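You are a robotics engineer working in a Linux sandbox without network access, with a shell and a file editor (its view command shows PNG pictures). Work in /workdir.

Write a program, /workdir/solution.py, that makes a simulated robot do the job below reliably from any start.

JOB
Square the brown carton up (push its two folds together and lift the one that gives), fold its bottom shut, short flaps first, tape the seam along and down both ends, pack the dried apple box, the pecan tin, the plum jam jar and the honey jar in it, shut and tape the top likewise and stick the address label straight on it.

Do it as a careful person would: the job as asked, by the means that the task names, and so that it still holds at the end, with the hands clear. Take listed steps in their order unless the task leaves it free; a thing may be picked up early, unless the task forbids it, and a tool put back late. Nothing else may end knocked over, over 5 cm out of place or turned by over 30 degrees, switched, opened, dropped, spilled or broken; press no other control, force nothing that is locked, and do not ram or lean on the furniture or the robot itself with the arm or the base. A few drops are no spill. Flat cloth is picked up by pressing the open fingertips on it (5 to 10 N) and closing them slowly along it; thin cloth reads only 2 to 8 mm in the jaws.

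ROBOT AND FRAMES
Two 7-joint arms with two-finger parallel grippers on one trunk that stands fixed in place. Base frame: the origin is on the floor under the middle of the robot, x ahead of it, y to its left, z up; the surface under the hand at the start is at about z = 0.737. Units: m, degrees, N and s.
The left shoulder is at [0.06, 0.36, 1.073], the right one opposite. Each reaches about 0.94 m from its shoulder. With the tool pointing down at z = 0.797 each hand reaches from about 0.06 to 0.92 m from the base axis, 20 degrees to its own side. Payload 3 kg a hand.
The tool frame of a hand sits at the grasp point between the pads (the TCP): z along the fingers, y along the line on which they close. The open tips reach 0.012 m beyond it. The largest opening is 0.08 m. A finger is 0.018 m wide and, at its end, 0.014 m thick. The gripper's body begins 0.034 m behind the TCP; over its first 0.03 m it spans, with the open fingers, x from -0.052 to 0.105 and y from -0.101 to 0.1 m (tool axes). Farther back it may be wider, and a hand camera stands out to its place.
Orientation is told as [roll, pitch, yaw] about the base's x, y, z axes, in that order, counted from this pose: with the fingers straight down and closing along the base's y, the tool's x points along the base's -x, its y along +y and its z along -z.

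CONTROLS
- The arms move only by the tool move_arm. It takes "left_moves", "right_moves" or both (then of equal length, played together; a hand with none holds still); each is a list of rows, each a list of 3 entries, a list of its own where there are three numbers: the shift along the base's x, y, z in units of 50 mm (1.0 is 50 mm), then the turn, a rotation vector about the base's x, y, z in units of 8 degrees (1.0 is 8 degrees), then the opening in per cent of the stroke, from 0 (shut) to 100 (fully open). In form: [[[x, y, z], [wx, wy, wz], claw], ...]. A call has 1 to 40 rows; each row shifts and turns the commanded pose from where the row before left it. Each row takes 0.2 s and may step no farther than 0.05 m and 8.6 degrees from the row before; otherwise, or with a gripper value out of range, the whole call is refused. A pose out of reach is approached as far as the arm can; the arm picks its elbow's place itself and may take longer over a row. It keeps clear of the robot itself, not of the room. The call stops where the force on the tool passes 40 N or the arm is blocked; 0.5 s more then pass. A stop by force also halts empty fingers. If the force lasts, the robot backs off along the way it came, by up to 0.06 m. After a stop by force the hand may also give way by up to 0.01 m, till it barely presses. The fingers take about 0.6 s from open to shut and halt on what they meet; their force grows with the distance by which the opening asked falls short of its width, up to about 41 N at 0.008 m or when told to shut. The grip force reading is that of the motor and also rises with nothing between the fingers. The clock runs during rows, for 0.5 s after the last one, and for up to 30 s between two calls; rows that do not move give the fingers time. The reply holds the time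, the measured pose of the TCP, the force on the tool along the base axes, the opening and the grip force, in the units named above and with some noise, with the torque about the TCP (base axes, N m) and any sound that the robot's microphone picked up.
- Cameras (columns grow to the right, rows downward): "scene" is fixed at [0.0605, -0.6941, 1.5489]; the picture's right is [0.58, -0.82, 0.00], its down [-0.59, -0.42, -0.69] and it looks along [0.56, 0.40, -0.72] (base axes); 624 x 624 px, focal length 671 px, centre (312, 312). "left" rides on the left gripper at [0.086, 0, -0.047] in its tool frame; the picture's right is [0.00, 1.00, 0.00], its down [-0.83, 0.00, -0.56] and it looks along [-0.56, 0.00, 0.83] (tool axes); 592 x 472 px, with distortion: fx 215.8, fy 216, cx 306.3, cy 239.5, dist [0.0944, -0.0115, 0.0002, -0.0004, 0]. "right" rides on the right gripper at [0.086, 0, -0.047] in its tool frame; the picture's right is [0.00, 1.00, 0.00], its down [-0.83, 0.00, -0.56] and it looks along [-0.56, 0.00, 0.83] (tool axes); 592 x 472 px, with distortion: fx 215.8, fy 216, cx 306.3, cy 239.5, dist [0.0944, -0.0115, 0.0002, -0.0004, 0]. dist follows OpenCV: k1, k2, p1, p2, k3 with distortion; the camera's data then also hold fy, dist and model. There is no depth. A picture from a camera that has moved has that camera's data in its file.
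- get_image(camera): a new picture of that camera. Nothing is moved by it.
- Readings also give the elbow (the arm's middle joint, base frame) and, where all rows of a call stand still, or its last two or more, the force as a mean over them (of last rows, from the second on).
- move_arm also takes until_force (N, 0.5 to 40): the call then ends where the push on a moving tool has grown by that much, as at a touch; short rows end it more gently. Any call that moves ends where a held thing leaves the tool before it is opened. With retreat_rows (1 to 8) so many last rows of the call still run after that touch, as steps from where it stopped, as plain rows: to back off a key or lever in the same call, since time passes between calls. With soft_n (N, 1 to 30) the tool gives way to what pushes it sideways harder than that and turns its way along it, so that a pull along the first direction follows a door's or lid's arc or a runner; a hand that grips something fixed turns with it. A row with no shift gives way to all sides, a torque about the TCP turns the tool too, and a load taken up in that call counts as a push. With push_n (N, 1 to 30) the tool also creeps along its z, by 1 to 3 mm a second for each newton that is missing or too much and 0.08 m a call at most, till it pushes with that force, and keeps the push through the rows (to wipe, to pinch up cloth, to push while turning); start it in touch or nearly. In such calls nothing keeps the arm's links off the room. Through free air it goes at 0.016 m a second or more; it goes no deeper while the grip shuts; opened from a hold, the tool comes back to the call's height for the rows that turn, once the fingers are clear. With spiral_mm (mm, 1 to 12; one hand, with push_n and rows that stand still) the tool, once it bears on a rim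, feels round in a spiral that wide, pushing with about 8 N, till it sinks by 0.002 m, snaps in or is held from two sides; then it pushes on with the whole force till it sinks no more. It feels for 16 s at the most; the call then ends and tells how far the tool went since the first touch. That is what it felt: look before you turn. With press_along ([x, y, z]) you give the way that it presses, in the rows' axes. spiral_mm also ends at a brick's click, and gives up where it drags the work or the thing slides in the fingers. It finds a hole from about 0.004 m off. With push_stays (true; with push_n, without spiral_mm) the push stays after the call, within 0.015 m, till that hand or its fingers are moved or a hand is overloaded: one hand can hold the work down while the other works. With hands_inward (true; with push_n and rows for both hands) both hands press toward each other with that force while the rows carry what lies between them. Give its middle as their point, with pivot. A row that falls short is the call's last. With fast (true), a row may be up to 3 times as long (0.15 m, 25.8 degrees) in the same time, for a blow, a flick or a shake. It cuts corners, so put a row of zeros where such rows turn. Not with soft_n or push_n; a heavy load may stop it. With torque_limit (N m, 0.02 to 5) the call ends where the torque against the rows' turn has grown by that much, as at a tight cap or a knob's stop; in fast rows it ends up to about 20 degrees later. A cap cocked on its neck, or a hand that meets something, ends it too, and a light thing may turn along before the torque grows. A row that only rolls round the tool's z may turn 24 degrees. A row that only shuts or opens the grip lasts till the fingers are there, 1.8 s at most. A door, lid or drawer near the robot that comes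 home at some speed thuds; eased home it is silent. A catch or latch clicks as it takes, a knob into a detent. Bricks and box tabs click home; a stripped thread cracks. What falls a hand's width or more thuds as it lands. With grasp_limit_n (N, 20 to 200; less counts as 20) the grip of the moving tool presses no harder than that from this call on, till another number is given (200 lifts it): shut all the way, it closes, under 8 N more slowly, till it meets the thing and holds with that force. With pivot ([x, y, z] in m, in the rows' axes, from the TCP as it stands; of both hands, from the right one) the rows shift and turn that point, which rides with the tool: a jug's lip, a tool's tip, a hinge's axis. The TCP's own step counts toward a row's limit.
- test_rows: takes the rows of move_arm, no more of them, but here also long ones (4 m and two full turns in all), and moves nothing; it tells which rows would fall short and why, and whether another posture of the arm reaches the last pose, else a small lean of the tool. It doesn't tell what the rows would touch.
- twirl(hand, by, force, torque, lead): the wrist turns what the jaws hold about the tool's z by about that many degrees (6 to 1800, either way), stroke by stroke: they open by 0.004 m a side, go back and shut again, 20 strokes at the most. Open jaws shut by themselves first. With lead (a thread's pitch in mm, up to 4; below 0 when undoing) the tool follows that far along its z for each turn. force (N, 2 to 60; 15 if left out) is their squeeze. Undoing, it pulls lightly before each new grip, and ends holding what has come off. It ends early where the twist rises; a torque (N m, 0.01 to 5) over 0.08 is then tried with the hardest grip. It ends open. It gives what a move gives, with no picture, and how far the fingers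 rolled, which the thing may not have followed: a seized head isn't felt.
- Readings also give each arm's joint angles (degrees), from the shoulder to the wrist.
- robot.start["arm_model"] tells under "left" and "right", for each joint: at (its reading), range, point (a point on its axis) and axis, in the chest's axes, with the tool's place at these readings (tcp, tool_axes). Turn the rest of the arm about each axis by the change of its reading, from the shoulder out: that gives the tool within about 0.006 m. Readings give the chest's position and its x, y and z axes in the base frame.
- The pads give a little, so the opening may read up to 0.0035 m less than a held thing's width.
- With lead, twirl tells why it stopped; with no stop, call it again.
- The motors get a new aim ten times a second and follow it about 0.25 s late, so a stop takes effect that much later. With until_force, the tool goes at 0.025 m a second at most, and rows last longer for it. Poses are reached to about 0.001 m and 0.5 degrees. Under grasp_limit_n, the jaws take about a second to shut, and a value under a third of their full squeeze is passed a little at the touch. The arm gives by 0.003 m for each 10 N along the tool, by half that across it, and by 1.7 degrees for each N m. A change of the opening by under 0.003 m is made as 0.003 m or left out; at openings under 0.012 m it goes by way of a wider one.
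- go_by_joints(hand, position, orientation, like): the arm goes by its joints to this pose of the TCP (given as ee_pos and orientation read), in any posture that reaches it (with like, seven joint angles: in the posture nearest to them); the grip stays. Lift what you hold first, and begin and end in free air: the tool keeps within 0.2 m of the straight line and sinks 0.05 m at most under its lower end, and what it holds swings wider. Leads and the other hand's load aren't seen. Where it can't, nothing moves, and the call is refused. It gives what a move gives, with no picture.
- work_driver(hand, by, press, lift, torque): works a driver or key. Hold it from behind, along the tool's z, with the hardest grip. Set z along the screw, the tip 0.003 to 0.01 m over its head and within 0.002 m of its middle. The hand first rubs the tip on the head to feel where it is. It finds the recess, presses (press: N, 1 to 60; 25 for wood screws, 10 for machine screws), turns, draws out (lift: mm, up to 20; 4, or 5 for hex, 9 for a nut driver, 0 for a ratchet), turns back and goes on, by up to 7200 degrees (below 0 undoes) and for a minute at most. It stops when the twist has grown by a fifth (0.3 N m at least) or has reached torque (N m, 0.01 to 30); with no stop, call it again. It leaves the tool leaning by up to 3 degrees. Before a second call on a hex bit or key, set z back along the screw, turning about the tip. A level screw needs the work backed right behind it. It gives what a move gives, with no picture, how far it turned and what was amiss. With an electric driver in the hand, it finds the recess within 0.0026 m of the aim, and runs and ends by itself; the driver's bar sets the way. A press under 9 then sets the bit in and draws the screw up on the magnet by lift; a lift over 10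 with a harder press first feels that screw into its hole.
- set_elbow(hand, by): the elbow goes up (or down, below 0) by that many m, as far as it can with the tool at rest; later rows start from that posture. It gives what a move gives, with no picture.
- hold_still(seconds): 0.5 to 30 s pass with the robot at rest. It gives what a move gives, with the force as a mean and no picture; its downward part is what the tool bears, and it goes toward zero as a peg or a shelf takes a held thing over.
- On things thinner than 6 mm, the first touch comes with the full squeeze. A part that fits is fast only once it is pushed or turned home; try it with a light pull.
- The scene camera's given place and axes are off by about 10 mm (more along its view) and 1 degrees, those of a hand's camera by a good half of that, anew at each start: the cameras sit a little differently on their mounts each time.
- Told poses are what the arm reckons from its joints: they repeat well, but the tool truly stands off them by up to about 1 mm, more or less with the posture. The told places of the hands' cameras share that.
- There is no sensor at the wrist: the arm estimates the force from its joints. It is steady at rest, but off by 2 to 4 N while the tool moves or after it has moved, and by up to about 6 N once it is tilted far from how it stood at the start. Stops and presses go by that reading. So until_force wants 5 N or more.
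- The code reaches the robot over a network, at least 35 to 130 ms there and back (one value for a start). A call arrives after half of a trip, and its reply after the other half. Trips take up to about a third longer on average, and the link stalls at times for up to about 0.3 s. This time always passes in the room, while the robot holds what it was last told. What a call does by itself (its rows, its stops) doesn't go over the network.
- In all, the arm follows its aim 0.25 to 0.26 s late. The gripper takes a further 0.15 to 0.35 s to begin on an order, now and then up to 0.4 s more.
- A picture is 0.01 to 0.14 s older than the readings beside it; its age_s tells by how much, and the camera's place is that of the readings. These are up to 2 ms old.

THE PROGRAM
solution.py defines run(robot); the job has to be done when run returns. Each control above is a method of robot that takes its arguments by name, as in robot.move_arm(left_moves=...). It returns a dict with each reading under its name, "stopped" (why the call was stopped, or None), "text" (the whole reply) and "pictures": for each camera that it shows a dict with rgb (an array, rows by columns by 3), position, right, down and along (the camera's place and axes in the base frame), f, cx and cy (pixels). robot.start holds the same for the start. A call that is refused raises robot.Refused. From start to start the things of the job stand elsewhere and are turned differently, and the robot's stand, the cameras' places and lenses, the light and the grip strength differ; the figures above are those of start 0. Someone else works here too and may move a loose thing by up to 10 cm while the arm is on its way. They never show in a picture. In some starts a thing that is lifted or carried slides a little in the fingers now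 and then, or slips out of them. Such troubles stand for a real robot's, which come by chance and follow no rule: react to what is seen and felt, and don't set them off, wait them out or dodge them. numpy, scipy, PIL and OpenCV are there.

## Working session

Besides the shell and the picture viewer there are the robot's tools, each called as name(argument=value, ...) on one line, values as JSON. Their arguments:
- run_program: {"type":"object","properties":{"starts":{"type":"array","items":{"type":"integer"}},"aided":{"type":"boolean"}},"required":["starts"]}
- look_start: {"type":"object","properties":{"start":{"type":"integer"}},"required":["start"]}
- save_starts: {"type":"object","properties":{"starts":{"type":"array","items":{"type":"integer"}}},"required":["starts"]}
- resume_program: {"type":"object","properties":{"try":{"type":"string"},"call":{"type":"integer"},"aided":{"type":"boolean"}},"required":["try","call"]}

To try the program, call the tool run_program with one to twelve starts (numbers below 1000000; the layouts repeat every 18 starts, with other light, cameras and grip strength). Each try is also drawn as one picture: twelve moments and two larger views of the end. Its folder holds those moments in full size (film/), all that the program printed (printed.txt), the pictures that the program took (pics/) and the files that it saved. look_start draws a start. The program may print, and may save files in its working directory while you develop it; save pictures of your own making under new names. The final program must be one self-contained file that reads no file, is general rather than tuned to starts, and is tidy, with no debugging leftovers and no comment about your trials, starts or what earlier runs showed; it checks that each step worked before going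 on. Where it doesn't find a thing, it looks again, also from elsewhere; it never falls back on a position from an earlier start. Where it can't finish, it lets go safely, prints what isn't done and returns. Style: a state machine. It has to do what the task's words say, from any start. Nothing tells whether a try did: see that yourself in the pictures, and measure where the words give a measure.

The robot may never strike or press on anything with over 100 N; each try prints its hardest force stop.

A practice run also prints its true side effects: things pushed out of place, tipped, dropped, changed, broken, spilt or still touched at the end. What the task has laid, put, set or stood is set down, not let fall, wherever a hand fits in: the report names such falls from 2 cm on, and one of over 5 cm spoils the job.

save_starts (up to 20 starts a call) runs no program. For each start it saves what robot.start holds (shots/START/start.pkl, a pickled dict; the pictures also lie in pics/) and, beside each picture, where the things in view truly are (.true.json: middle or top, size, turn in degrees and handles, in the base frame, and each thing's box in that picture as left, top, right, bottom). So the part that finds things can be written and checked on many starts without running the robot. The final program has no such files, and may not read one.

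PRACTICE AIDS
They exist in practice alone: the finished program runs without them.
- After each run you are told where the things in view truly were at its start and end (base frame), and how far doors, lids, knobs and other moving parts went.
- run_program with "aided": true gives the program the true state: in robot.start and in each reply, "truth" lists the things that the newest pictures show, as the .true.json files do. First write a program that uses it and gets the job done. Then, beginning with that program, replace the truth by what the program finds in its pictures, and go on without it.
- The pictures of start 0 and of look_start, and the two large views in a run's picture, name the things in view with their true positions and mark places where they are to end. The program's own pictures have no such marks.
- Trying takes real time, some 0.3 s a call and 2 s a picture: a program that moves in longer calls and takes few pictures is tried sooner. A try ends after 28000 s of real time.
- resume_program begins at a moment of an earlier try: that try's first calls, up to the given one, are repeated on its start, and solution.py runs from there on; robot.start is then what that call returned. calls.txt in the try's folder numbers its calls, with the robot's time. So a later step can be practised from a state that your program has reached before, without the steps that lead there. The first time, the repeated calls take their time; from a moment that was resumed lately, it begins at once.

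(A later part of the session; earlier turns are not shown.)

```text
truly, parts that move: brown carton back bottom flap turns from 90 (shut) to 0 (open) degrees: 0 at the start, 0 to 90.3 on the way, 90.2 at the end; brown carton back wall turns from 90 (shut) to 0 (open) degrees: 178 at the start, 45 to 178 on the way, 92.2 at the end; brown carton right bottom flap turns from 90 (shut) to 0 (open) degrees: -0 at the start, -0 to 146.4 on the way, 89.9 at the end; brown carton front bottom flap turns from 90 (shut) to 0 (open) degrees: 0 at the start, -0.1 to 90.3 on the way, 90.2 at the end; brown carton left bottom flap turns from 90 (shut) to 0 (open) degrees: 0 at the start, 0 to 146.8 on the way, 89.9 at the end; brown carton right wall turns from 90 (shut) to 0 (open) degrees: 2 at the start, 2 to 135 on the way, 87.8 at the end; brown carton left wall turns from 90 (shut) to 0 (open) degrees: 2 at the start, 2 to 135 on the way, 87.8 at the end; brown carton back top flap turns from 90 (shut) to 0 (open) degrees: 0 at the start, -5.6 to 0.8 on the way, -0.2 at the end
Trying to pack the goods: stopped in row 7 (right hand): the held thing left the tool; the commanded pose is now the measured one
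Trying to pack the goods: there is no room to move the honey jar

start 1203: the program ran to its end; ended at 962 s after 443 calls; force stops 0; side effects: none; picture: runs/094_start1203/film.png
truly, at the start (base frame, m): dried apple box middle [0.571, 0.111, 0.76], turned -20.0 degrees; brown carton inside top [0.692, -0.261, 0.832], turned -114.0 degrees; pecan tin middle [0.714, 0.053, 0.758], turned -134.0 degrees; plum jam jar middle [0.881, -0.159, 0.772], turned -37.0 degrees; honey jar middle [0.576, -0.004, 0.772], turned -103.0 degrees; address label middle [0.837, 0.005, 0.818], turned -79.0 degrees; brown carton back bottom flap middle [0.577, -0.396, 0.755], turned to 0.0 degrees (shut 90.0, open 0.0); brown carton right bottom flap middle [0.566, -0.429, 0.748], turned to -0.0 degrees (shut 90.0, open 0.0); brown carton back wall middle [0.662, -0.434, 0.755], turned to 178.0 degrees (shut 90.0, open 0.0); brown carton right wall middle [0.648, -0.467, 0.748], turned to 2.0 degrees (shut 90.0, open 0.0); brown carton front bottom flap middle [0.647, -0.241, 0.745], turned to 0.0 degrees (shut 90.0, open 0.0); brown carton left bottom flap middle [0.665, -0.21, 0.752], turned to 0.0 degrees (shut 90.0, open 0.0); brown carton back top flap middle [0.748, -0.473, 0.755], turned to 0.0 degrees (shut 90.0, open 0.0); brown carton right top flap middle [0.73, -0.503, 0.748], turned to -0.0 degrees (shut 90.0, open 0.0); brown carton left wall middle [0.747, -0.248, 0.752], turned to 2.0 degrees (shut 90.0, open 0.0); brown carton front top flap middle [0.818, -0.318, 0.745], turned to 0.0 degrees (shut 90.0, open 0.0)
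truly, at the end (base frame, m): brown carton middle [0.62, -0.304, 0.796], turned 173.0 degrees; dried apple box middle [0.534, -0.225, 0.768], turned -97.0 degrees; brown carton inside top [0.631, -0.218, 0.751], turned 173.0 degrees; pecan tin middle [0.718, -0.252, 0.766], turned -95.0 degrees; plum jam jar middle [0.636, -0.179, 0.775], turned 75.0 degrees; honey jar middle [0.627, -0.247, 0.775], turned 134.0 degrees; address label middle [0.837, 0.005, 0.818], turned -79.0 degrees; brown carton front top flap middle [0.615, -0.336, 0.874], turned to -49.6 degrees (shut 90.0, open 0.0); brown carton back top flap middle [0.635, -0.13, 0.889], turned to -0.3 degrees (shut 90.0, open 0.0); brown carton left top flap middle [0.749, -0.233, 0.886], turned to -1.4 degrees (shut 90.0, open 0.0); brown carton right top flap middle [0.507, -0.202, 0.886], turned to -0.1 degrees (shut 90.0, open 0.0); brown carton back wall middle [0.635, -0.131, 0.796], turned to 92.2 degrees (shut 90.0, open 0.0); brown carton left wall middle [0.748, -0.233, 0.796], turned to 87.8 degrees (shut 90.0, open 0.0); brown carton right wall middle [0.507, -0.202, 0.796], turned to 87.8 degrees (shut 90.0, open 0.0); brown carton front bottom flap middle [0.625, -0.261, 0.745], turned to 90.2 degrees (shut 90.0, open 0.0); brown carton left bottom flap middle [0.705, -0.229, 0.749], turned to 89.9 degrees (shut 90.0, open 0.0)
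truly, parts that move: brown carton back bottom flap turns from 90 (shut) to 0 (open) degrees: 0 at the start, 0 to 90.3 on the way, 90.2 at the end; brown carton right bottom flap turns from 90 (shut) to 0 (open) degrees: -0 at the start, -0 to 145.2 on the way, 89.9 at the end; brown carton back wall turns from 90 (shut) to 0 (open) degrees: 178 at the start, 45 to 178 on the way, 92.2 at the end; brown carton right wall turns from 90 (shut) to 0 (open) degrees: 2 at the start, 2 to 135 on the way, 87.8 at the end; brown carton front bottom flap turns from 90 (shut) to 0 (open) degrees: 0 at the start, -0.3 to 90.3 on the way, 90.2 at the end; brown carton left bottom flap turns from 90 (shut) to 0 (open) degrees: 0 at the start, 0 to 147.6 on the way, 89.9 at the end; brown carton back top flap turns from 90 (shut) to 0 (open) degrees: 0 at the start, -5.2 to 1.5 on the way, -0.3 at the end; brown carton right top flap turns from 90 (shut) to 0 (open) degrees: -0 at the start, -0.1 to -0 on the way, -0.1 at the end

start 1204: the program ran to its end; ended at 1056 s after 476 calls; force stops 0; side effects: none; picture: runs/094_start1204/film.png
truly, at the start (base frame, m): brown carton middle [0.607, -0.217, 0.743], turned -70.0 degrees; dried apple box middle [0.575, 0.148, 0.758], turned 30.0 degrees; brown carton inside top [0.565, -0.233, 0.83], turned -70.0 degrees; pecan tin middle [0.703, 0.102, 0.756], turned 88.0 degrees; plum jam jar middle [0.614, 0.01, 0.77], turned -107.0 degrees; honey jar middle [0.524, 0.019, 0.77], turned 70.0 degrees; address label middle [0.843, 0.006, 0.816], turned -93.0 degrees; brown carton left bottom flap middle [0.51, -0.215, 0.75], turned to 0.0 degrees (shut 90.0, open 0.0); brown carton front bottom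 flap middle [0.518, -0.25, 0.743], turned to 0.0 degrees (shut 90.0, open 0.0); brown carton left wall middle [0.594, -0.184, 0.75], turned to 2.0 degrees (shut 90.0, open 0.0); brown carton back bottom flap middle [0.577, -0.409, 0.753], turned to 0.0 degrees (shut 90.0, open 0.0); brown carton right bottom flap middle [0.593, -0.441, 0.746], turned to -0.0 degrees (shut 90.0, open 0.0); brown carton back wall middle [0.665, -0.377, 0.753], turned to 178.0 degrees (shut 90.0, open 0.0); brown carton left top flap middle [0.679, -0.153, 0.75], turned to 0.0 degrees (shut 90.0, open 0.0); brown carton front top flap middle [0.695, -0.185, 0.743], turned to 0.0 degrees (shut 90.0, open 0.0); brown carton right wall middle [0.677, -0.41, 0.746], turned to 2.0 degrees (shut 90.0, open 0.0)
truly, at the end (base frame, m): brown carton middle [0.605, -0.256, 0.794], turned 179.0 degrees; dried apple box middle [0.512, -0.191, 0.766], turned -91.0 degrees; brown carton inside top [0.607, -0.169, 0.749], turned 179.0 degrees; pecan tin middle [0.697, -0.197, 0.764], turned -90.0 degrees; plum jam jar middle [0.605, -0.128, 0.773], turned -73.0 degrees; honey jar middle [0.604, -0.199, 0.773], turned 96.0 degrees; address label middle [0.843, 0.006, 0.816], turned -93.0 degrees; brown carton front top flap middle [0.604, -0.289, 0.872], turned to -49.6 degrees (shut 90.0, open 0.0); brown carton back top flap middle [0.604, -0.082, 0.887], turned to -0.1 degrees (shut 90.0, open 0.0); brown carton right top flap middle [0.483, -0.167, 0.884], turned to -0.1 degrees (shut 90.0, open 0.0); brown carton left top flap middle [0.727, -0.172, 0.884], turned to -0.8 degrees (shut 90.0, open 0.0); brown carton back wall middle [0.604, -0.082, 0.794], turned to 91.9 degrees (shut 90.0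, open 0.0); brown carton right wall middle [0.483, -0.166, 0.794], turned to 88.1 degrees (shut 90.0, open 0.0); brown carton left wall middle [0.726, -0.172, 0.794], turned to 88.1 degrees (shut 90.0, open 0.0); brown carton front bottom flap middle [0.606, -0.213, 0.743], turned to 90.1 degrees (shut 90.0, open 0.0); brown carton back bottom flap middle [0.603, -0.126, 0.743], turned to 90.2 degrees (shut 90.0, open 0.0)
truly, parts that move: brown carton left bottom flap turns from 90 (shut) to 0 (open) degrees: 0 at the start, 0 to 147.3 on the way, 89.9 at the end; brown carton front bottom flap turns from 90 (shut) to 0 (open) degrees: 0 at the start, -0.1 to 90.3 on the way, 90.1 at the end; brown carton left wall turns from 90 (shut) to 0 (open) degrees: 2 at the start, 2 to 135 on the way, 88.1 at the end; brown carton back bottom flap turns from 90 (shut) to 0 (open) degrees: 0 at the start, 0 to 90.3 on the way, 90.2 at the end; brown carton right bottom flap turns from 90 (shut) to 0 (open) degrees: -0 at the start, -0 to 145.4 on the way, 89.9 at the end; brown carton back wall turns from 90 (shut) to 0 (open) degrees: 178 at the start, 45 to 178 on the way, 91.9 at the end; brown carton left top flap turns from 90 (shut) to 0 (open) degrees: 0 at the start, -0.8 to 0 on the way, -0.8 at the end; brown carton front top flap turns from 90 (shut) to 0 (open) degrees: 0 at the start, -86.2 to 1.2 on the way, -49.6 at the end

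start 1205: the program ran to its end; ended at 970 s after 443 calls; force stops 0; side effects: none; picture: runs/094_start1205/film.png
truly, at the start (base frame, m): brown carton middle [0.495, -0.173, 0.74], turned -94.0 degrees; dried apple box middle [0.4, 0.125, 0.756], turned -91.0 degrees; brown carton inside top [0.451, -0.17, 0.827], turned -94.0 degrees; pecan tin middle [0.503, 0.152, 0.754], turned -2.0 degrees; plum jam jar middle [0.503, 0.235, 0.767], turned -37.0 degrees; honey jar middle [0.397, 0.006, 0.767], turned 71.0 degrees; address label middle [0.616, 0.051, 0.814], turned -90.0 degrees; brown carton back wall middle [0.484, -0.342, 0.75], turned to 178.0 degrees (shut 90.0, open 0.0); label feeder middle [0.642, 0.051, 0.776], turned -90.0 degrees; brown carton back bottom flap middle [0.39, -0.336, 0.75], turned to 0.0 degrees (shut 90.0, open 0.0); brown carton right wall middle [0.482, -0.378, 0.743], turned to 2.0 degrees (shut 90.0, open 0.0); brown carton right bottom flap middle [0.392, -0.371, 0.743], turned to -0.0 degrees (shut 90.0, open 0.0); brown carton front bottom flap middle [0.402, -0.167, 0.74], turned to 0.0 degrees (shut 90.0, open 0.0); brown carton left wall middle [0.497, -0.138, 0.747], turned to 2.0 degrees (shut 90.0, open 0.0); brown carton back top flap middle [0.578, -0.348, 0.75], turned to 0.0 degrees (shut 90.0, open 0.0); brown carton left bottom flap middle [0.408, -0.132, 0.747], turned to 0.0 degrees (shut 90.0, open 0.0)
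truly, at the end (base frame, m): brown carton middle [0.556, -0.327, 0.791], turned -176.0 degrees; dried apple box middle [0.457, -0.272, 0.763], turned 96.0 degrees; brown carton inside top [0.551, -0.241, 0.746], turned -176.0 degrees; pecan tin middle [0.642, -0.258, 0.761], turned -84.0 degrees; plum jam jar middle [0.544, -0.201, 0.771], turned 140.0 degrees; honey jar middle [0.548, -0.271, 0.771], turned 135.0 degrees; address label middle [0.616, 0.051, 0.814], turned -90.0 degrees; brown carton front top flap middle [0.559, -0.36, 0.87], turned to -49.9 degrees (shut 90.0, open 0.0); brown carton back top flap middle [0.538, -0.154, 0.885], turned to -0.0 degrees (shut 90.0, open 0.0); brown carton right top flap middle [0.426, -0.249, 0.881], turned to -0.1 degrees (shut 90.0, open 0.0); brown carton left top flap middle [0.669, -0.233, 0.881], turned to -0.4 degrees (shut 90.0, open 0.0); brown carton back wall middle [0.538, -0.154, 0.791], turned to 92.2 degrees (shut 90.0, open 0.0); brown carton right wall middle [0.426, -0.249, 0.791], turned to 87.8 degrees (shut 90.0, open 0.0); brown carton left wall middle [0.669, -0.233, 0.791], turned to 87.8 degrees (shut 90.0, open 0.0); brown carton front bottom flap middle [0.554, -0.284, 0.741], turned to 90.2 degrees (shut 90.0, open 0.0); brown carton back bottom flap middle [0.541, -0.198, 0.741], turned to 90.2 degrees (shut 90.0, open 0.0)
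truly, parts that move: brown carton back wall turns from 90 (shut) to 0 (open) degrees: 178 at the start, 45 to 178 on the way, 92.2 at the end; brown carton back bottom flap turns from 90 (shut) to 0 (open) degrees: 0 at the start, 0 to 90.3 on the way, 90.2 at the end; brown carton right wall turns from 90 (shut) to 0 (open) degrees: 2 at the start, 2 to 135 on the way, 87.8 at the end; brown carton right bottom flap turns from 90 (shut) to 0 (open) degrees: -0 at the start, -0 to 146 on the way, 89.9 at the end; brown carton front bottom flap turns from 90 (shut) to 0 (open) degrees: 0 at the start, -0.2 to 90.3 on the way, 90.2 at the end; brown carton left wall turns from 90 (shut) to 0 (open) degrees: 2 at the start, 2 to 135 on the way, 87.8 at the end; brown carton back top flap turns from 90 (shut) to 0 (open) degrees: 0 at the start, -5 to 0.7 on the way, -0 at the end; brown carton left bottom flap turns from 90 (shut) to 0 (open) degrees: 0 at the start, 0 to 148.6 on the way, 89.9 at the end

start 1206: the program ran to its end; ended at 1075 s after 499 calls; force stops 0; side effects: none; picture: runs/094_start1206/film.png
truly, at the start (base frame, m): brown carton middle [0.626, -0.223, 0.733], turned -100.0 degrees; dried apple box middle [0.572, 0.027, 0.749], turned -103.0 degrees; brown carton inside top [0.582, -0.215, 0.82], turned -100.0 degrees; pecan tin middle [0.679, 0.162, 0.747], turned -87.0 degrees; plum jam jar middle [0.661, 0.063, 0.76], turned 106.0 degrees; honey jar middle [0.492, 0.071, 0.76], turned 81.0 degrees; address label middle [0.788, 0.063, 0.807], turned -72.0 degrees; brown carton back wall middle [0.596, -0.39, 0.743], turned to 178.0 degrees (shut 90.0, open 0.0); brown carton back bottom flap middle [0.503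, -0.374, 0.743], turned to 0.0 degrees (shut 90.0, open 0.0); brown carton right wall middle [0.59, -0.425, 0.736], turned to 2.0 degrees (shut 90.0, open 0.0); brown carton back top flap middle [0.688, -0.407, 0.743], turned to 0.0 degrees (shut 90.0, open 0.0); brown carton right bottom flap middle [0.501, -0.409, 0.736], turned to -0.0 degrees (shut 90.0, open 0.0); brown carton left wall middle [0.632, -0.189, 0.74], turned to 2.0 degrees (shut 90.0, open 0.0); brown carton front bottom flap middle [0.533, -0.207, 0.733], turned to 0.0 degrees (shut 90.0, open 0.0); brown carton left bottom flap middle [0.543, -0.173, 0.74], turned to 0.0 degrees (shut 90.0, open 0.0); brown carton right top flap middle [0.678, -0.441, 0.736], turned to -0.0 degrees (shut 90.0, open 0.0)
truly, at the end (base frame, m): brown carton middle [0.593, -0.27, 0.784], turned -174.0 degrees; dried apple box middle [0.491, -0.215, 0.756], turned -82.0 degrees; brown carton inside top [0.584, -0.183, 0.739], turned -174.0 degrees; pecan tin middle [0.675, -0.196, 0.754], turned -83.0 degrees; plum jam jar middle [0.575, -0.144, 0.764], turned -162.0 degrees; honey jar middle [0.583, -0.213, 0.764], turned 160.0 degrees; address label middle [0.788, 0.063, 0.807], turned -72.0 degrees; brown carton front top flap middle [0.597, -0.302, 0.863], turned to -49.6 degrees (shut 90.0, open 0.0); brown carton back top flap middle [0.569, -0.098, 0.878], turned to -0.3 degrees (shut 90.0, open 0.0); brown carton right top flap middle [0.46, -0.197, 0.874], turned to -0.0 degrees (shut 90.0, open 0.0); brown carton left top flap middle [0.702, -0.171, 0.874], turned to -0.1 degrees (shut 90.0, open 0.0); brown carton back wall middle [0.569, -0.098, 0.784], turned to 92.2 degrees (shut 90.0, open 0.0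); brown carton right wall middle [0.46, -0.197, 0.784], turned to 87.8 degrees (shut 90.0, open 0.0); brown carton left wall middle [0.702, -0.171, 0.784], turned to 87.8 degrees (shut 90.0, open 0.0); brown carton front bottom flap middle [0.589, -0.227, 0.733], turned to 90.2 degrees (shut 90.0, open 0.0); brown carton back bottom flap middle [0.573, -0.141, 0.733], turned to 90.2 degrees (shut 90.0, open 0.0)
truly, parts that move: brown carton back wall turns from 90 (shut) to 0 (open) degrees: 178 at the start, 45 to 178 on the way, 92.2 at the end; brown carton back bottom flap turns from 90 (shut) to 0 (open) degrees: 0 at the start, 0 to 90.3 on the way, 90.2 at the end; brown carton right wall turns from 90 (shut) to 0 (open) degrees: 2 at the start, 2 to 135 on the way, 87.8 at the end; brown carton back top flap turns from 90 (shut) to 0 (open) degrees: 0 at the start, -5.5 to 3.2 on the way, -0.3 at the end; brown carton right bottom flap turns from 90 (shut) to 0 (open) degrees: -0 at the start, -0 to 146.3 on the way, 89.9 at the end; brown carton left wall turns from 90 (shut) to 0 (open) degrees: 2 at the start, 2 to 135 on the way, 87.8 at the end; brown carton front bottom flap turns from 90 (shut) to 0 (open) degrees: 0 at the start, -0.2 to 90.3 on the way, 90.2 at the end; brown carton left bottom flap turns from 90 (shut) to 0 (open) degrees: 0 at the start, 0 to 145 on the way, 89.9 at the end
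The plum jam jar is in the carton, but not upright.

start 1207: the program ran to its end; ended at 1016 s after 468 calls; force stops 0; side effects: none; picture: runs/094_start1207/film.png
truly, at the start (base frame, m): brown carton middle [0.588, -0.268, 0.733], turned -81.0 degrees; dried apple box middle [0.553, 0.027, 0.748], turned -87.0 degrees; brown carton inside top [0.544, -0.275, 0.82], turned -81.0 degrees; pecan tin middle [0.668, 0.029, 0.746], turned -162.0 degrees; plum jam jar middle [0.579, -0.08, 0.76], turned 87.0 degrees; honey jar middle [0.465, -0.135, 0.76], turned -51.0 degrees; address label middle [0.849, -0.068, 0.806], turned -77.0 degrees; brown carton front bottom flap middle [0.495, -0.282, 0.733], turned to 0.0 degrees (shut 90.0, open 0.0); brown carton left bottom flap middle [0.493, -0.247, 0.74], turned to 0.0 degrees (shut 90.0, open 0.0); brown carton back bottom flap middle [0.521, -0.45, 0.743], turned to 0.0 degrees (shut 90.0, open 0.0); brown carton right bottom flap middle [0.53, -0.484, 0.736], turned to -0.0 degrees (shut 90.0, open 0.0); brown carton left wall middle [0.582, -0.233, 0.74], turned to 2.0 degrees (shut 90.0, open 0.0); brown carton back wall middle [0.614, -0.436, 0.743], turned to 178.0 degrees (shut 90.0, open 0.0); brown carton right wall middle [0.619, -0.471, 0.736], turned to 2.0 degrees (shut 90.0, open 0.0); label feeder middle [0.874, -0.062, 0.769], turned -77.0 degrees; brown carton left top flap middle [0.671, -0.22, 0.74], turned to 0.0 degrees (shut 90.0, open 0.0)
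truly, at the end (base frame, m): brown carton middle [0.606, -0.348, 0.784], turned 174.0 degrees; dried apple box middle [0.518, -0.274, 0.756], turned 84.0 degrees; brown carton inside top [0.615, -0.261, 0.739], turned 174.0 degrees; pecan tin middle [0.703, -0.297, 0.754], turned -94.0 degrees; plum jam jar middle [0.621, -0.222, 0.763], turned 145.0 degrees; honey jar middle [0.611, -0.291, 0.763], turned 23.0 degrees; address label middle [0.849, -0.068, 0.806], turned -77.0 degrees; brown carton front top flap middle [0.602, -0.38, 0.862], turned to -49.4 degrees (shut 90.0, open 0.0); brown carton back top flap middle [0.619, -0.174, 0.877], turned to -0.3 degrees (shut 90.0, open 0.0); brown carton left top flap middle [0.734, -0.274, 0.874], turned to -0.9 degrees (shut 90.0, open 0.0); brown carton right top flap middle [0.491, -0.248, 0.874], turned to -0.1 degrees (shut 90.0, open 0.0); brown carton back wall middle [0.619, -0.174, 0.784], turned to 92.2 degrees (shut 90.0, open 0.0); brown carton left wall middle [0.733, -0.274, 0.784], turned to 87.8 degrees (shut 90.0, open 0.0); brown carton right wall middle [0.491, -0.247, 0.784], turned to 87.8 degrees (shut 90.0, open 0.0); brown carton front bottom flap middle [0.61, -0.305, 0.733], turned to 90.2 degrees (shut 90.0, open 0.0); brown carton back bottom flap middle [0.614, -0.217, 0.733], turned to 90.2 degrees (shut 90.0, open 0.0)
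truly, parts that move: brown carton front bottom flap turns from 90 (shut) to 0 (open) degrees: 0 at the start, 0 to 90.3 on the way, 90.2 at the end; brown carton left bottom flap turns from 90 (shut) to 0 (open) degrees: 0 at the start, 0 to 145.1 on the way, 89.9 at the end; brown carton back bottom flap turns from 90 (shut) to 0 (open) degrees: 0 at the start, 0 to 90.3 on the way, 90.2 at the end; brown carton right bottom flap turns from 90 (shut) to 0 (open) degrees: -0 at the start, -0 to 145.4 on the way, 89.9 at the end; brown carton left wall turns from 90 (shut) to 0 (open) degrees: 2 at the start, 2 to 135 on the way, 87.8 at the end; brown carton back wall turns from 90 (shut) to 0 (open) degrees: 178 at the start, 45 to 178 on the way, 92.2 at the end; brown carton right wall turns from 90 (shut) to 0 (open) degrees: 2 at the start, 2 to 135 on the way, 87.8 at the end; brown carton left top flap turns from 90 (shut) to 0 (open) degrees: 0 at the start, -0.9 to 0 on the way, -0.9 at the end
Trying to pack the goods: there is no room to move the honey jar
Trying to pack the goods: there is no room to move the honey jar
Trying to pack the goods: there is no room to move the honey jar
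Trying to pack the goods: there is no room to move the honey jar
Trying to pack the goods: there is no room to move the honey jar

start 1208: the program ran to its end; ended at 987 s after 465 calls; force stops 0; side effects: none; picture: runs/094_start1208/film.png
truly, at the start (base frame, m): brown carton middle [0.654, -0.03, 0.742], turned -98.0 degrees; dried apple box middle [0.476, 0.25, 0.757], turned -70.0 degrees; brown carton inside top [0.61, -0.024, 0.829], turned -98.0 degrees; pecan tin middle [0.639, 0.345, 0.755], turned -26.0 degrees; plum jam jar middle [0.6, 0.172, 0.769], turned 115.0 degrees; honey jar middle [0.462, 0.143, 0.769], turned -80.0 degrees; address label middle [0.701, 0.204, 0.815], turned -95.0 degrees; brown carton back wall middle [0.631, -0.198, 0.752], turned to 178.0 degrees (shut 90.0, open 0.0); brown carton back bottom flap middle [0.538, -0.185, 0.752], turned to 0.0 degrees (shut 90.0, open 0.0); label feeder middle [0.727, 0.201, 0.778], turned -95.0 degrees; brown carton right wall middle [0.626, -0.233, 0.745], turned to 2.0 degrees (shut 90.0, open 0.0); brown carton back top flap middle [0.724, -0.211, 0.752], turned to 0.0 degrees (shut 90.0, open 0.0); brown carton right bottom flap middle [0.537, -0.221, 0.745], turned to -0.0 degrees (shut 90.0, open 0.0); brown carton front bottom flap middle [0.561, -0.017, 0.742], turned to 0.0 degrees (shut 90.0, open 0.0); brown carton left wall middle [0.659, 0.005, 0.749], turned to 2.0 degrees (shut 90.0, open 0.0); brown carton right top flap middle [0.715, -0.246, 0.745], turned to -0.0 degrees (shut 90.0, open 0.0)
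truly, at the end (base frame, m): brown carton middle [0.581, -0.236, 0.792], turned -167.0 degrees; dried apple box middle [0.474, -0.195, 0.764], turned 104.0 degrees; brown carton inside top [0.562, -0.151, 0.748], turned -167.0 degrees; pecan tin middle [0.653, -0.152, 0.762], turned -76.0 degrees; plum jam jar middle [0.549, -0.112, 0.772], turned 34.0 degrees; honey jar middle [0.564, -0.18, 0.772], turned 150.0 degrees; address label middle [0.701, 0.204, 0.815], turned -95.0 degrees; brown carton front top flap middle [0.589, -0.268, 0.871], turned to -49.5 degrees (shut 90.0, open 0.0); brown carton back top flap middle [0.536, -0.068, 0.886], turned to -0.1 degrees (shut 90.0, open 0.0); brown carton right top flap middle [0.44, -0.18, 0.882], turned to -0.0 degrees (shut 90.0, open 0.0); brown carton left top flap middle [0.678, -0.124, 0.882], turned to -0.5 degrees (shut 90.0, open 0.0); brown carton back wall middle [0.536, -0.068, 0.792], turned to 92.2 degrees (shut 90.0, open 0.0); brown carton right wall middle [0.44, -0.18, 0.792], turned to 87.8 degrees (shut 90.0, open 0.0); brown carton left wall middle [0.677, -0.124, 0.792], turned to 87.8 degrees (shut 90.0, open 0.0); brown carton front bottom flap middle [0.572, -0.194, 0.742], turned to 90.2 degrees (shut 90.0, open 0.0); brown carton back bottom flap middle [0.546, -0.11, 0.742], turned to 90.2 degrees (shut 90.0, open 0.0)
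truly, parts that move: brown carton back wall turns from 90 (shut) to 0 (open) degrees: 178 at the start, 45 to 178 on the way, 92.2 at the end; brown carton back bottom flap turns from 90 (shut) to 0 (open) degrees: 0 at the start, 0 to 90.3 on the way, 90.2 at the end; brown carton right wall turns from 90 (shut) to 0 (open) degrees: 2 at the start, 2 to 135 on the way, 87.8 at the end; brown carton back top flap turns from 90 (shut) to 0 (open) degrees: 0 at the start, -5.9 to 1.8 on the way, -0.1 at the end; brown carton right bottom flap turns from 90 (shut) to 0 (open) degrees: -0 at the start, -0 to 144.4 on the way, 89.9 at the end; brown carton front bottom flap turns from 90 (shut) to 0 (open) degrees: 0 at the start, 0 to 90.3 on the way, 90.2 at the end; brown carton left wall turns from 90 (shut) to 0 (open) degrees: 2 at the start, 2 to 135 on the way, 87.8 at the end; brown carton right top flap turns from 90 (shut) to 0 (open) degrees: -0 at the start, -0 to -0 on the way, -0 at the end
Trying to pack the goods: there is no room to move the honey jar
Trying to pack the goods: stopped in row 4 (left hand): the held thing left the tool; the commanded pose is now the measured one

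start 1209: the program ran to its end; ended at 1014 s after 486 calls; force stops 0; side effects: none; picture: runs/094_start1209/film.png
truly, at the start (base frame, m): brown carton middle [0.637, -0.069, 0.732], turned -83.0 degrees; dried apple box middle [0.531, 0.323, 0.747], turned 49.0 degrees; brown carton inside top [0.593, -0.075, 0.819], turned -83.0 degrees; pecan tin middle [0.662, 0.188, 0.745], turned 19.0 degrees; plum jam jar middle [0.628, 0.27, 0.759], turned 92.0 degrees; honey jar middle [0.555, 0.163, 0.759], turned 120.0 degrees; address label middle [0.788, 0.193, 0.805], turned -109.0 degrees; brown carton back wall middle [0.658, -0.238, 0.742], turned to 178.0 degrees (shut 90.0, open 0.0); brown carton back bottom flap middle [0.565, -0.25, 0.742], turned to 0.0 degrees (shut 90.0, open 0.0); brown carton right wall middle [0.663, -0.273, 0.735], turned to 2.0 degrees (shut 90.0, open 0.0); brown carton right bottom flap middle [0.574, -0.284, 0.735], turned to -0.0 degrees (shut 90.0, open 0.0); brown carton back top flap middle [0.752, -0.226, 0.742], turned to 0.0 degrees (shut 90.0, open 0.0); brown carton front bottom flap middle [0.544, -0.081, 0.732], turned to 0.0 degrees (shut 90.0, open 0.0); brown carton right top flap middle [0.752, -0.261, 0.735], turned to -0.0 degrees (shut 90.0, open 0.0); brown carton left wall middle [0.633, -0.035, 0.739], turned to 2.0 degrees (shut 90.0, open 0.0); brown carton left bottom flap middle [0.543, -0.046, 0.739], turned to 0.0 degrees (shut 90.0, open 0.0)
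truly, at the end (base frame, m): brown carton middle [0.611, -0.306, 0.783], turned 176.0 degrees; dried apple box middle [0.521, -0.236, 0.755], turned -93.0 degrees; brown carton inside top [0.618, -0.22, 0.738], turned 176.0 degrees; pecan tin middle [0.706, -0.248, 0.753], turned -92.0 degrees; plum jam jar middle [0.62, -0.179, 0.762], turned 136.0 degrees; honey jar middle [0.616, -0.249, 0.762], turned 128.0 degrees; address label middle [0.788, 0.193, 0.805], turned -109.0 degrees; brown carton front top flap middle [0.609, -0.339, 0.861], turned to -49.4 degrees (shut 90.0, open 0.0); brown carton back top flap middle [0.618, -0.133, 0.877], turned to 0.0 degrees (shut 90.0, open 0.0); brown carton left top flap middle [0.737, -0.229, 0.873], turned to -0.9 degrees (shut 90.0, open 0.0); brown carton right top flap middle [0.493, -0.211, 0.873], turned to -0.1 degrees (shut 90.0, open 0.0); brown carton back wall middle [0.618, -0.133, 0.783], turned to 92.3 degrees (shut 90.0, open 0.0); brown carton left wall middle [0.736, -0.229, 0.783], turned to 87.7 degrees (shut 90.0, open 0.0); brown carton right wall middle [0.493, -0.211, 0.783], turned to 87.7 degrees (shut 90.0, open 0.0); brown carton front bottom flap middle [0.614, -0.263, 0.732], turned to 90.1 degrees (shut 90.0, open 0.0); brown carton left bottom flap middle [0.693, -0.227, 0.736], turned to 89.9 degrees (shut 90.0, open 0.0)
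truly, parts that move: brown carton back wall turns from 90 (shut) to 0 (open) degrees: 178 at the start, 45 to 178 on the way, 92.3 at the end; brown carton back bottom flap turns from 90 (shut) to 0 (open) degrees: 0 at the start, 0 to 90.3 on the way, 90.2 at the end; brown carton right wall turns from 90 (shut) to 0 (open) degrees: 2 at the start, 2 to 135 on the way, 87.7 at the end; brown carton right bottom flap turns from 90 (shut) to 0 (open) degrees: -0 at the start, -0 to 145.1 on the way, 89.9 at the end; brown carton back top flap turns from 90 (shut) to 0 (open) degrees: 0 at the start, -5.5 to 1.1 on the way, 0 at the end; brown carton front bottom flap turns from 90 (shut) to 0 (open) degrees: 0 at the start, 0 to 90.3 on the way, 90.1 at the end; brown carton right top flap turns from 90 (shut) to 0 (open) degrees: -0 at the start, -0.1 to -0 on the way, -0.1 at the end; brown carton left wall turns from 90 (shut) to 0 (open) degrees: 2 at the start, 2 to 135 on the way, 87.7 at the end
Trying to tape the bottom: stopped in row 5 (right hand): the held thing left the tool; the commanded pose is now the measured one
Trying to pack the goods: there is no room to move the honey jar
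Trying to pack the goods: there is no room to move the honey jar
Trying to pack the goods: there is no room to move the honey jar
Trying to pack the goods: there is no room to move the honey jar

start 1210: the program ran to its end; ended at 1134 s after 529 calls; force stops 0; side effects: none; picture: runs/094_start1210/film.png
truly, at the start (base frame, m): brown carton middle [0.693, -0.065, 0.735], turned -73.0 degrees; dried apple box middle [0.564, 0.147, 0.75], turned -101.0 degrees; brown carton inside top [0.651, -0.078, 0.822], turned -73.0 degrees; pecan tin middle [0.559, 0.279, 0.748], turned -96.0 degrees; plum jam jar middle [0.5, 0.03, 0.762], turned -50.0 degrees; honey jar middle [0.708, 0.142, 0.762], turned 117.0 degrees; address label middle [0.712, 0.28, 0.808], turned -99.0 degrees; brown carton back bottom flap middle [0.653, -0.255, 0.745], turned to 0.0 degrees (shut 90.0, open 0.0); brown carton front bottom flap middle [0.604, -0.093, 0.735], turned to 0.0 degrees (shut 90.0, open 0.0); brown carton left bottom flap middle [0.597, -0.058, 0.742], turned to 0.0 degrees (shut 90.0, open 0.0); brown carton back wall middle [0.743, -0.228, 0.745], turned to 178.0 degrees (shut 90.0, open 0.0); brown carton right bottom flap middle [0.667, -0.288, 0.738], turned to -0.0 degrees (shut 90.0, open 0.0); brown carton left wall middle [0.683, -0.032, 0.742], turned to 2.0 degrees (shut 90.0, open 0.0); brown carton right wall middle [0.753, -0.262, 0.738], turned to 2.0 degrees (shut 90.0, open 0.0); brown carton back top flap middle [0.833, -0.2, 0.745], turned to 0.0 degrees (shut 90.0, open 0.0); brown carton front top flap middle [0.783, -0.038, 0.735], turned to 0.0 degrees (shut 90.0, open 0.0)
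truly, at the end (base frame, m): brown carton middle [0.623, -0.319, 0.786], turned 168.0 degrees; dried apple box middle [0.542, -0.237, 0.758], turned 80.0 degrees; brown carton inside top [0.641, -0.235, 0.741], turned 168.0 degrees; pecan tin middle [0.725, -0.275, 0.756], turned 80.0 degrees; plum jam jar middle [0.645, -0.192, 0.765], turned 14.0 degrees; honey jar middle [0.631, -0.261, 0.762], turned 169.0 degrees; brown carton front top flap middle [0.616, -0.351, 0.864], turned to -49.2 degrees (shut 90.0, open 0.0); brown carton back top flap middle [0.653, -0.148, 0.879], turned to -0.3 degrees (shut 90.0, open 0.0); brown carton right top flap middle [0.519, -0.209, 0.876], turned to -0.1 degrees (shut 90.0, open 0.0); brown carton left top flap middle [0.757, -0.259, 0.876], turned to -0.2 degrees (shut 90.0, open 0.0); brown carton back wall middle [0.653, -0.148, 0.786], turned to 92.2 degrees (shut 90.0, open 0.0); brown carton right wall middle [0.519, -0.208, 0.786], turned to 87.8 degrees (shut 90.0, open 0.0); brown carton left wall middle [0.757, -0.259, 0.786], turned to 87.8 degrees (shut 90.0, open 0.0); brown carton front bottom flap middle [0.632, -0.277, 0.735], turned to 90.2 degrees (shut 90.0, open 0.0); brown carton back bottom flap middle [0.644, -0.191, 0.735], turned to 90.2 degrees (shut 90.0, open 0.0); brown carton right bottom flap middle [0.561, -0.216, 0.739], turned to 89.9 degrees (shut 90.0, open 0.0)
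truly, parts that move: brown carton back bottom flap turns from 90 (shut) to 0 (open) degrees: 0 at the start, 0 to 90.3 on the way, 90.2 at the end; brown carton front bottom flap turns from 90 (shut) to 0 (open) degrees: 0 at the start, 0 to 90.3 on the way, 90.2 at the end; brown carton left bottom flap turns from 90 (shut) to 0 (open) degrees: 0 at the start, 0 to 146.1 on the way, 89.9 at the end; brown carton back wall turns from 90 (shut) to 0 (open) degrees: 178 at the start, 45 to 178 on the way, 92.2 at the end; brown carton right bottom flap turns from 90 (shut) to 0 (open) degrees: -0 at the start, -0 to 144 on the way, 89.9 at the end; brown carton left wall turns from 90 (shut) to 0 (open) degrees: 2 at the start, 2 to 135 on the way, 87.8 at the end; brown carton right wall turns from 90 (shut) to 0 (open) degrees: 2 at the start, 2 to 135 on the way, 87.8 at the end; brown carton back top flap turns from 90 (shut) to 0 (open) degrees: 0 at the start, -5.6 to 1 on the way, -0.3 at the end
The plum jam jar is in the carton, but not upright.
The honey jar is in the carton, but not upright.

start 1211: the program ran to its end; ended at 1474 s after 615 calls; force stops 2, the hardest at 46 N; side effects: none; picture: runs/094_start1211/film.png
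truly, at the start (base frame, m): brown carton middle [0.622, -0.127, 0.743], turned -90.0 degrees; dried apple box middle [0.473, 0.182, 0.759], turned -56.0 degrees; brown carton inside top [0.577, -0.127, 0.83], turned -90.0 degrees; pecan tin middle [0.586, 0.219, 0.757], turned -176.0 degrees; plum jam jar middle [0.573, 0.138, 0.77], turned -98.0 degrees; honey jar middle [0.476, 0.031, 0.77], turned -84.0 degrees; address label middle [0.714, 0.138, 0.817], turned -90.0 degrees; brown carton front bottom flap middle [0.528, -0.126, 0.743], turned to 0.0 degrees (shut 90.0, open 0.0); brown carton left bottom flap middle [0.532, -0.091, 0.75], turned to 0.0 degrees (shut 90.0, open 0.0); brown carton back bottom flap middle [0.527, -0.296, 0.753], turned to 0.0 degrees (shut 90.0, open 0.0); brown carton left wall middle [0.622, -0.092, 0.75], turned to 2.0 degrees (shut 90.0, open 0.0); brown carton right bottom flap middle [0.531, -0.331, 0.746], turned to -0.0 degrees (shut 90.0, open 0.0); brown carton back wall middle [0.621, -0.297, 0.753], turned to 178.0 degrees (shut 90.0, open 0.0); brown carton right wall middle [0.621, -0.332, 0.746], turned to 2.0 degrees (shut 90.0, open 0.0); brown carton left top flap middle [0.712, -0.092, 0.75], turned to 0.0 degrees (shut 90.0, open 0.0); brown carton front top flap middle [0.716, -0.127, 0.743], turned to 0.0 degrees (shut 90.0, open 0.0)
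truly, at the end (base frame, m): brown carton middle [0.553, -0.189, 0.794], turned -168.0 degrees; dried apple box middle [0.447, -0.147, 0.766], turned -77.0 degrees; brown carton inside top [0.535, -0.105, 0.749], turned -168.0 degrees; pecan tin middle [0.627, -0.11, 0.764], turned 103.0 degrees; plum jam jar middle [0.835, -0.042, 0.767], turned -71.0 degrees; honey jar middle [0.702, 0.277, 0.767], turned 175.0 degrees; address label middle [0.714, 0.138, 0.817], turned -90.0 degrees; brown carton left top flap middle [0.651, -0.08, 0.884], turned to -0.5 degrees (shut 90.0, open 0.0); brown carton left wall middle [0.651, -0.08, 0.794], turned to 87.7 degrees (shut 90.0, open 0.0); label feeder middle [0.74, 0.138, 0.779], turned -90.0 degrees; brown carton left bottom flap middle [0.609, -0.09, 0.747], turned to 89.7 degrees (shut 90.0, open 0.0); leaflet middle [0.99, -0.229, 0.874], turned -90.0 degrees; brown carton front bottom flap middle [0.544, -0.147, 0.743], turned to 90.0 degrees (shut 90.0, open 0.0); brown carton back top flap middle [0.51, -0.02, 0.888], turned to -1.3 degrees (shut 90.0, open 0.0); brown carton front top flap middle [0.559, -0.221, 0.873], turned to -48.8 degrees (shut 90.0, open 0.0); brown carton back wall middle [0.51, -0.021, 0.794], turned to 92.3 degrees (shut 90.0, open 0.0)
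truly, parts that move: brown carton front bottom flap turns from 90 (shut) to 0 (open) degrees: 0 at the start, 0 to 90.3 on the way, 90 at the end; brown carton left bottom flap turns from 90 (shut) to 0 (open) degrees: 0 at the start, 0 to 143.9 on the way, 89.7 at the end; brown carton back bottom flap turns from 90 (shut) to 0 (open) degrees: 0 at the start, 0 to 90.3 on the way, 90 at the end; brown carton left wall turns from 90 (shut) to 0 (open) degrees: 2 at the start, 2 to 135 on the way, 87.7 at the end; brown carton right bottom flap turns from 90 (shut) to 0 (open) degrees: -0 at the start, -0 to 146.1 on the way, 89.9 at the end; brown carton back wall turns from 90 (shut) to 0 (open) degrees: 178 at the start, 45 to 178 on the way, 92.3 at the end; brown carton right wall turns from 90 (shut) to 0 (open) degrees: 2 at the start, 2 to 135 on the way, 87.8 at the end; brown carton left top flap turns from 90 (shut) to 0 (open) degrees: 0 at the start, -10.9 to 1.9 on the way, -0.5 at the end
Trying to pack the goods: stopped in row 29 (right hand): the force on the tool passed its limit at 46 N (the readings are from after the stop); the commanded pose is now the measured one
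Trying to pack the goods: stopped in row 28 (right hand): the force on the tool passed its limit at 43 N (the readings are from after the stop); the commanded pose is now the measured one
Trying to pack the goods: stopped in row 31 (right hand): the arm was blocked (forearm on something outside); the commanded pose is now the measured one
Trying to pack the goods: the fingers do not get round the plum jam jar
Trying to pack the goods: stopped in row 30 (right hand): the arm was blocked (hand on something outside); the commanded pose is now the measured one
Trying to pack the goods: the fingers do not get round the plum jam jar
Trying to pack the goods: the fingers do not get round the plum jam jar
Trying to pack the goods: the fingers do not get round the plum jam jar
```

```bash
cd /workdir; show(){ awk '/^== pack/{c++} /see plum jam/&&c>=3{p=1} p' runs/094_start$1/log.txt; }; for s in 1211; do echo "#### $s"; show $s | grep -v "see carton\| pic \|>look\|>park\|joints\|trust 0.[0-5]" | cut -c1-170 | head -60; done
```

```text
#### 1211
   see plum jam jar 0.834,-0.042,203.009 trust 0.69 shape1 err -1,0 0.0 tilt90
#375 >hover R 798,-56,903 F1,0,2 w80 e60 ftf-49 lw87 c575,-201,794 y-168 t90 !! stopped in row 29 (right hand): the force on the tool passed its limit at 46 N (the readin
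TROUBLE pack stopped in row 29 (right hand): the force on the tool passed its limit at 46 N (the readings are from after the stop); the commanded pose is now the measured
#376 back_off R 788,-62,943 F-0,1,1 w80 ftf-49 lw87 c575,-201,794 y-168 t90  
#378 park R 390,-640,1100 F0,-0,0 w80  c575,-201,794 y-168 t90  GO_BY_JOINTS
== pack @378 t809 real919
   see plum jam jar 0.834,-0.041,202.581 trust 0.67 shape1 err -1,1 0.0 tilt90
#382 >hover R 794,-58,906 F-1,2,3 w80 e63 ftf-49 lw87 c575,-201,794 y-168 t90 !! stopped in row 28 (right hand): the force on the tool passed its limit at 43 N (the readi
TROUBLE pack stopped in row 28 (right hand): the force on the tool passed its limit at 43 N (the readings are from after the stop); the commanded pose is now the measured
#383 back_off R 782,-63,942 F-0,0,1 w80 ftf-49 lw87 c575,-201,794 y-168 t90  
#385 park R 390,-640,1100 F0,-0,-0 w80  c575,-201,794 y-168 t90  GO_BY_JOINTS
== pack @385 t832 real940
   see plum jam jar 0.834,-0.041,202.463 trust 0.71 shape1 err -1,1 0.0 tilt90
#389 >hover R 793,-58,844 F1,2,2 w80 lw87 c570,-202,794 y-168 t90  
   see plum jam jar 0.830,-0.043,200.932 trust 0.61 shape1 err -5,-1 0.0 tilt90
#392 park R 390,-640,1100 F0,0,-0 w80  c569,-202,794 y-168 t90  GO_BY_JOINTS
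   see plum jam jar 0.834,-0.042,202.553 trust 0.71 shape1 err -1,0 0.0 tilt90
#396 >hover R 800,-54,835 F-0,1,1 w64 e10 lw87 c569,-202,794 y-168 t90 !! the right forearm leant on something, up to 14 N stopped in row 31 (right hand): the arm was blo
TROUBLE pack stopped in row 31 (right hand): the arm was blocked (forearm on something outside); the commanded pose is now the measured one
#397 back_off R 787,-60,871 F1,2,1 w64 ftf-49 lw87 c565,-203,794 y-168 t90  
#399 park R 390,-640,1100 F0,1,0 w64  c565,-203,794 y-168 t90  GO_BY_JOINTS
== pack @399 t881 real983
   see plum jam jar 0.835,-0.041,201.713 trust 0.74 shape1 err 0,1 0.0 tilt90
#403 >hover R 793,-58,844 F-1,0,2 w80 lw87 c565,-203,794 y-168 t90  
   see plum jam jar 0.833,-0.042,199.266 trust 0.63 shape1 err -2,0 0.0 tilt90
#405 >hover R 799,-54,824 F-1,0,2 w64 ftf-49 lw87 c572,-189,794 y-164 t90 !! the right forearm leant on something, up to 8 N 
#406 take R 814,-48,826 F-2,1,1 w64 e55 ftf-49 ltf-2 lw87 c574,-188,798 y-164 t90 !! the right wrist leant on something, up to 38 N stopped in row 8 (right hand): the arm
#407 take R 791,-56,842 F1,1,-1 w64 ftf-49 lw87 c568,-189,794 y-165 t90 !! the right wrist leant on something, up to 4 N 
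#408 >hover R 790,-56,843 F0,0,2 w80 ftf-49 lw87 c567,-189,794 y-165 t90  
#411 park R 390,-640,1100 F-1,0,0 w80  c567,-189,794 y-165 t90  GO_BY_JOINTS
   see plum jam jar 0.834,-0.042,203.061 trust 0.70 shape1 err -1,0 0.0 tilt90
#415 >hover R 803,-56,826 F-0,1,2 w64 ftf-49 lw87 c567,-189,794 y-165 t90  
#416 take R 817,-51,827 F-0,-0,2 w64 e55 ftf-49 ltf-8 lw87 c567,-189,794 y-165 t90 !! the right wrist leant on something, up to 43 N stopped in row 8 (right hand): the ar
#417 take R 793,-60,842 F-1,0,1 w64 ftf-49 lw87 c567,-189,794 y-165 t90 !! the right wrist leant on something, up to 6 N 
#418 >hover R 793,-59,844 F-2,1,1 w80 ftf-49 lw87 c567,-189,794 y-165 t90  
   see plum jam jar 0.833,-0.042,197.978 trust 0.62 shape1 err -2,0 0.0 tilt90
#421 park R 390,-640,1100 F1,-0,0 w80  c567,-189,794 y-165 t90  GO_BY_JOINTS
   see plum jam jar 0.834,-0.041,201.849 trust 0.70 shape1 err -1,1 0.0 tilt90
#425 >hover R 800,-56,825 F-0,0,1 w64 ftf-49 lw87 c567,-189,794 y-165 t90  
#426 take R 816,-49,823 F-1,1,1 w64 e52 ftf-49 ltf-10 lw87 c567,-189,795 y-165 t90 !! the right wrist leant on something, up to 41 N stopped in row 9 (right hand): the ar
#427 take R 794,-59,844 F-1,-0,2 w64 ftf-49 lw87 c569,-188,794 y-166 t90 !! the right wrist leant on something, up to 6 N 
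#428 >hover R 792,-57,844 F-0,-0,1 w80 ftf-49 lw87 c568,-189,794 y-166 t90  
   see plum jam jar 0.833,-0.041,197.735 trust 0.64 shape1 err -2,1 0.0 tilt90
#430 >hover R 800,-52,826 F-0,2,3 w64 ftf-49 lw87 c567,-188,794 y-166 t90 !! the right forearm leant on something, up to 7 N 
#431 take R 816,-47,828 F-1,2,-0 w64 e56 ftf-49 lw87 c570,-187,800 y-166 t90 !! the right wrist leant on something, up to 41 N stopped in row 8 (right hand): the arm was 
#432 take R 792,-55,842 F-1,1,-0 w64 ftf-48 lw87 c566,-186,794 y-167 t90 !! the right forearm leant on something, up to 5 N 
#433 >hover R 791,-55,843 F-0,0,2 w80 ftf-48 lw87 c566,-186,794 y-167 t90  
#436 park R 390,-640,1100 F-1,-1,-0 w80  c565,-186,794 y-167 t90  GO_BY_JOINTS
   see plum jam jar 0.834,-0.042,201.973 trust 0.72 shape1 err -1,0 0.0 tilt90
#440 >hover R 802,-56,825 F-1,-0,1 w64 ftf-48 lw87 c565,-186,794 y-167 t90  
#441 take R 816,-51,828 F-1,1,1 w64 e57 ftf-48 ltf-6 lw87 c565,-186,794 y-167 t90 !! the right wrist leant on something, up to 45 N stopped in row 7 (right hand): the arm
#442 take R 794,-59,841 F-1,1,1 w64 ftf-48 lw87 c565,-186,794 y-167 t90 !! the right wrist leant on something, up to 6 N 
TROUBLE pack the fingers do not get round the plum jam jar
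#443 back_off R 780,-64,878 F1,1,0 w64 ftf-48 lw87 c554,-190,794 y-168 t90  
#445 park R 390,-640,1100 F-0,-0,0 w64  c553,-190,794 y-168 t90  GO_BY_JOINTS
== pack @445 t1019 real1113
   see plum jam jar 0.834,-0.042,203.160 trust 0.68 shape1 err -1,0 0.0 tilt90
#449 >hover R 793,-59,844 F-0,1,1 w80 ftf-48 lw87 c553,-190,794 y-168 t90  
   see plum jam jar 0.832,-0.041,198.990 trust 0.61 shape1 err -3,1 0.0 tilt90
#452 park R 390,-640,1100 F0,0,1 w80  c553,-190,794 y-168 t90  GO_BY_JOINTS
```

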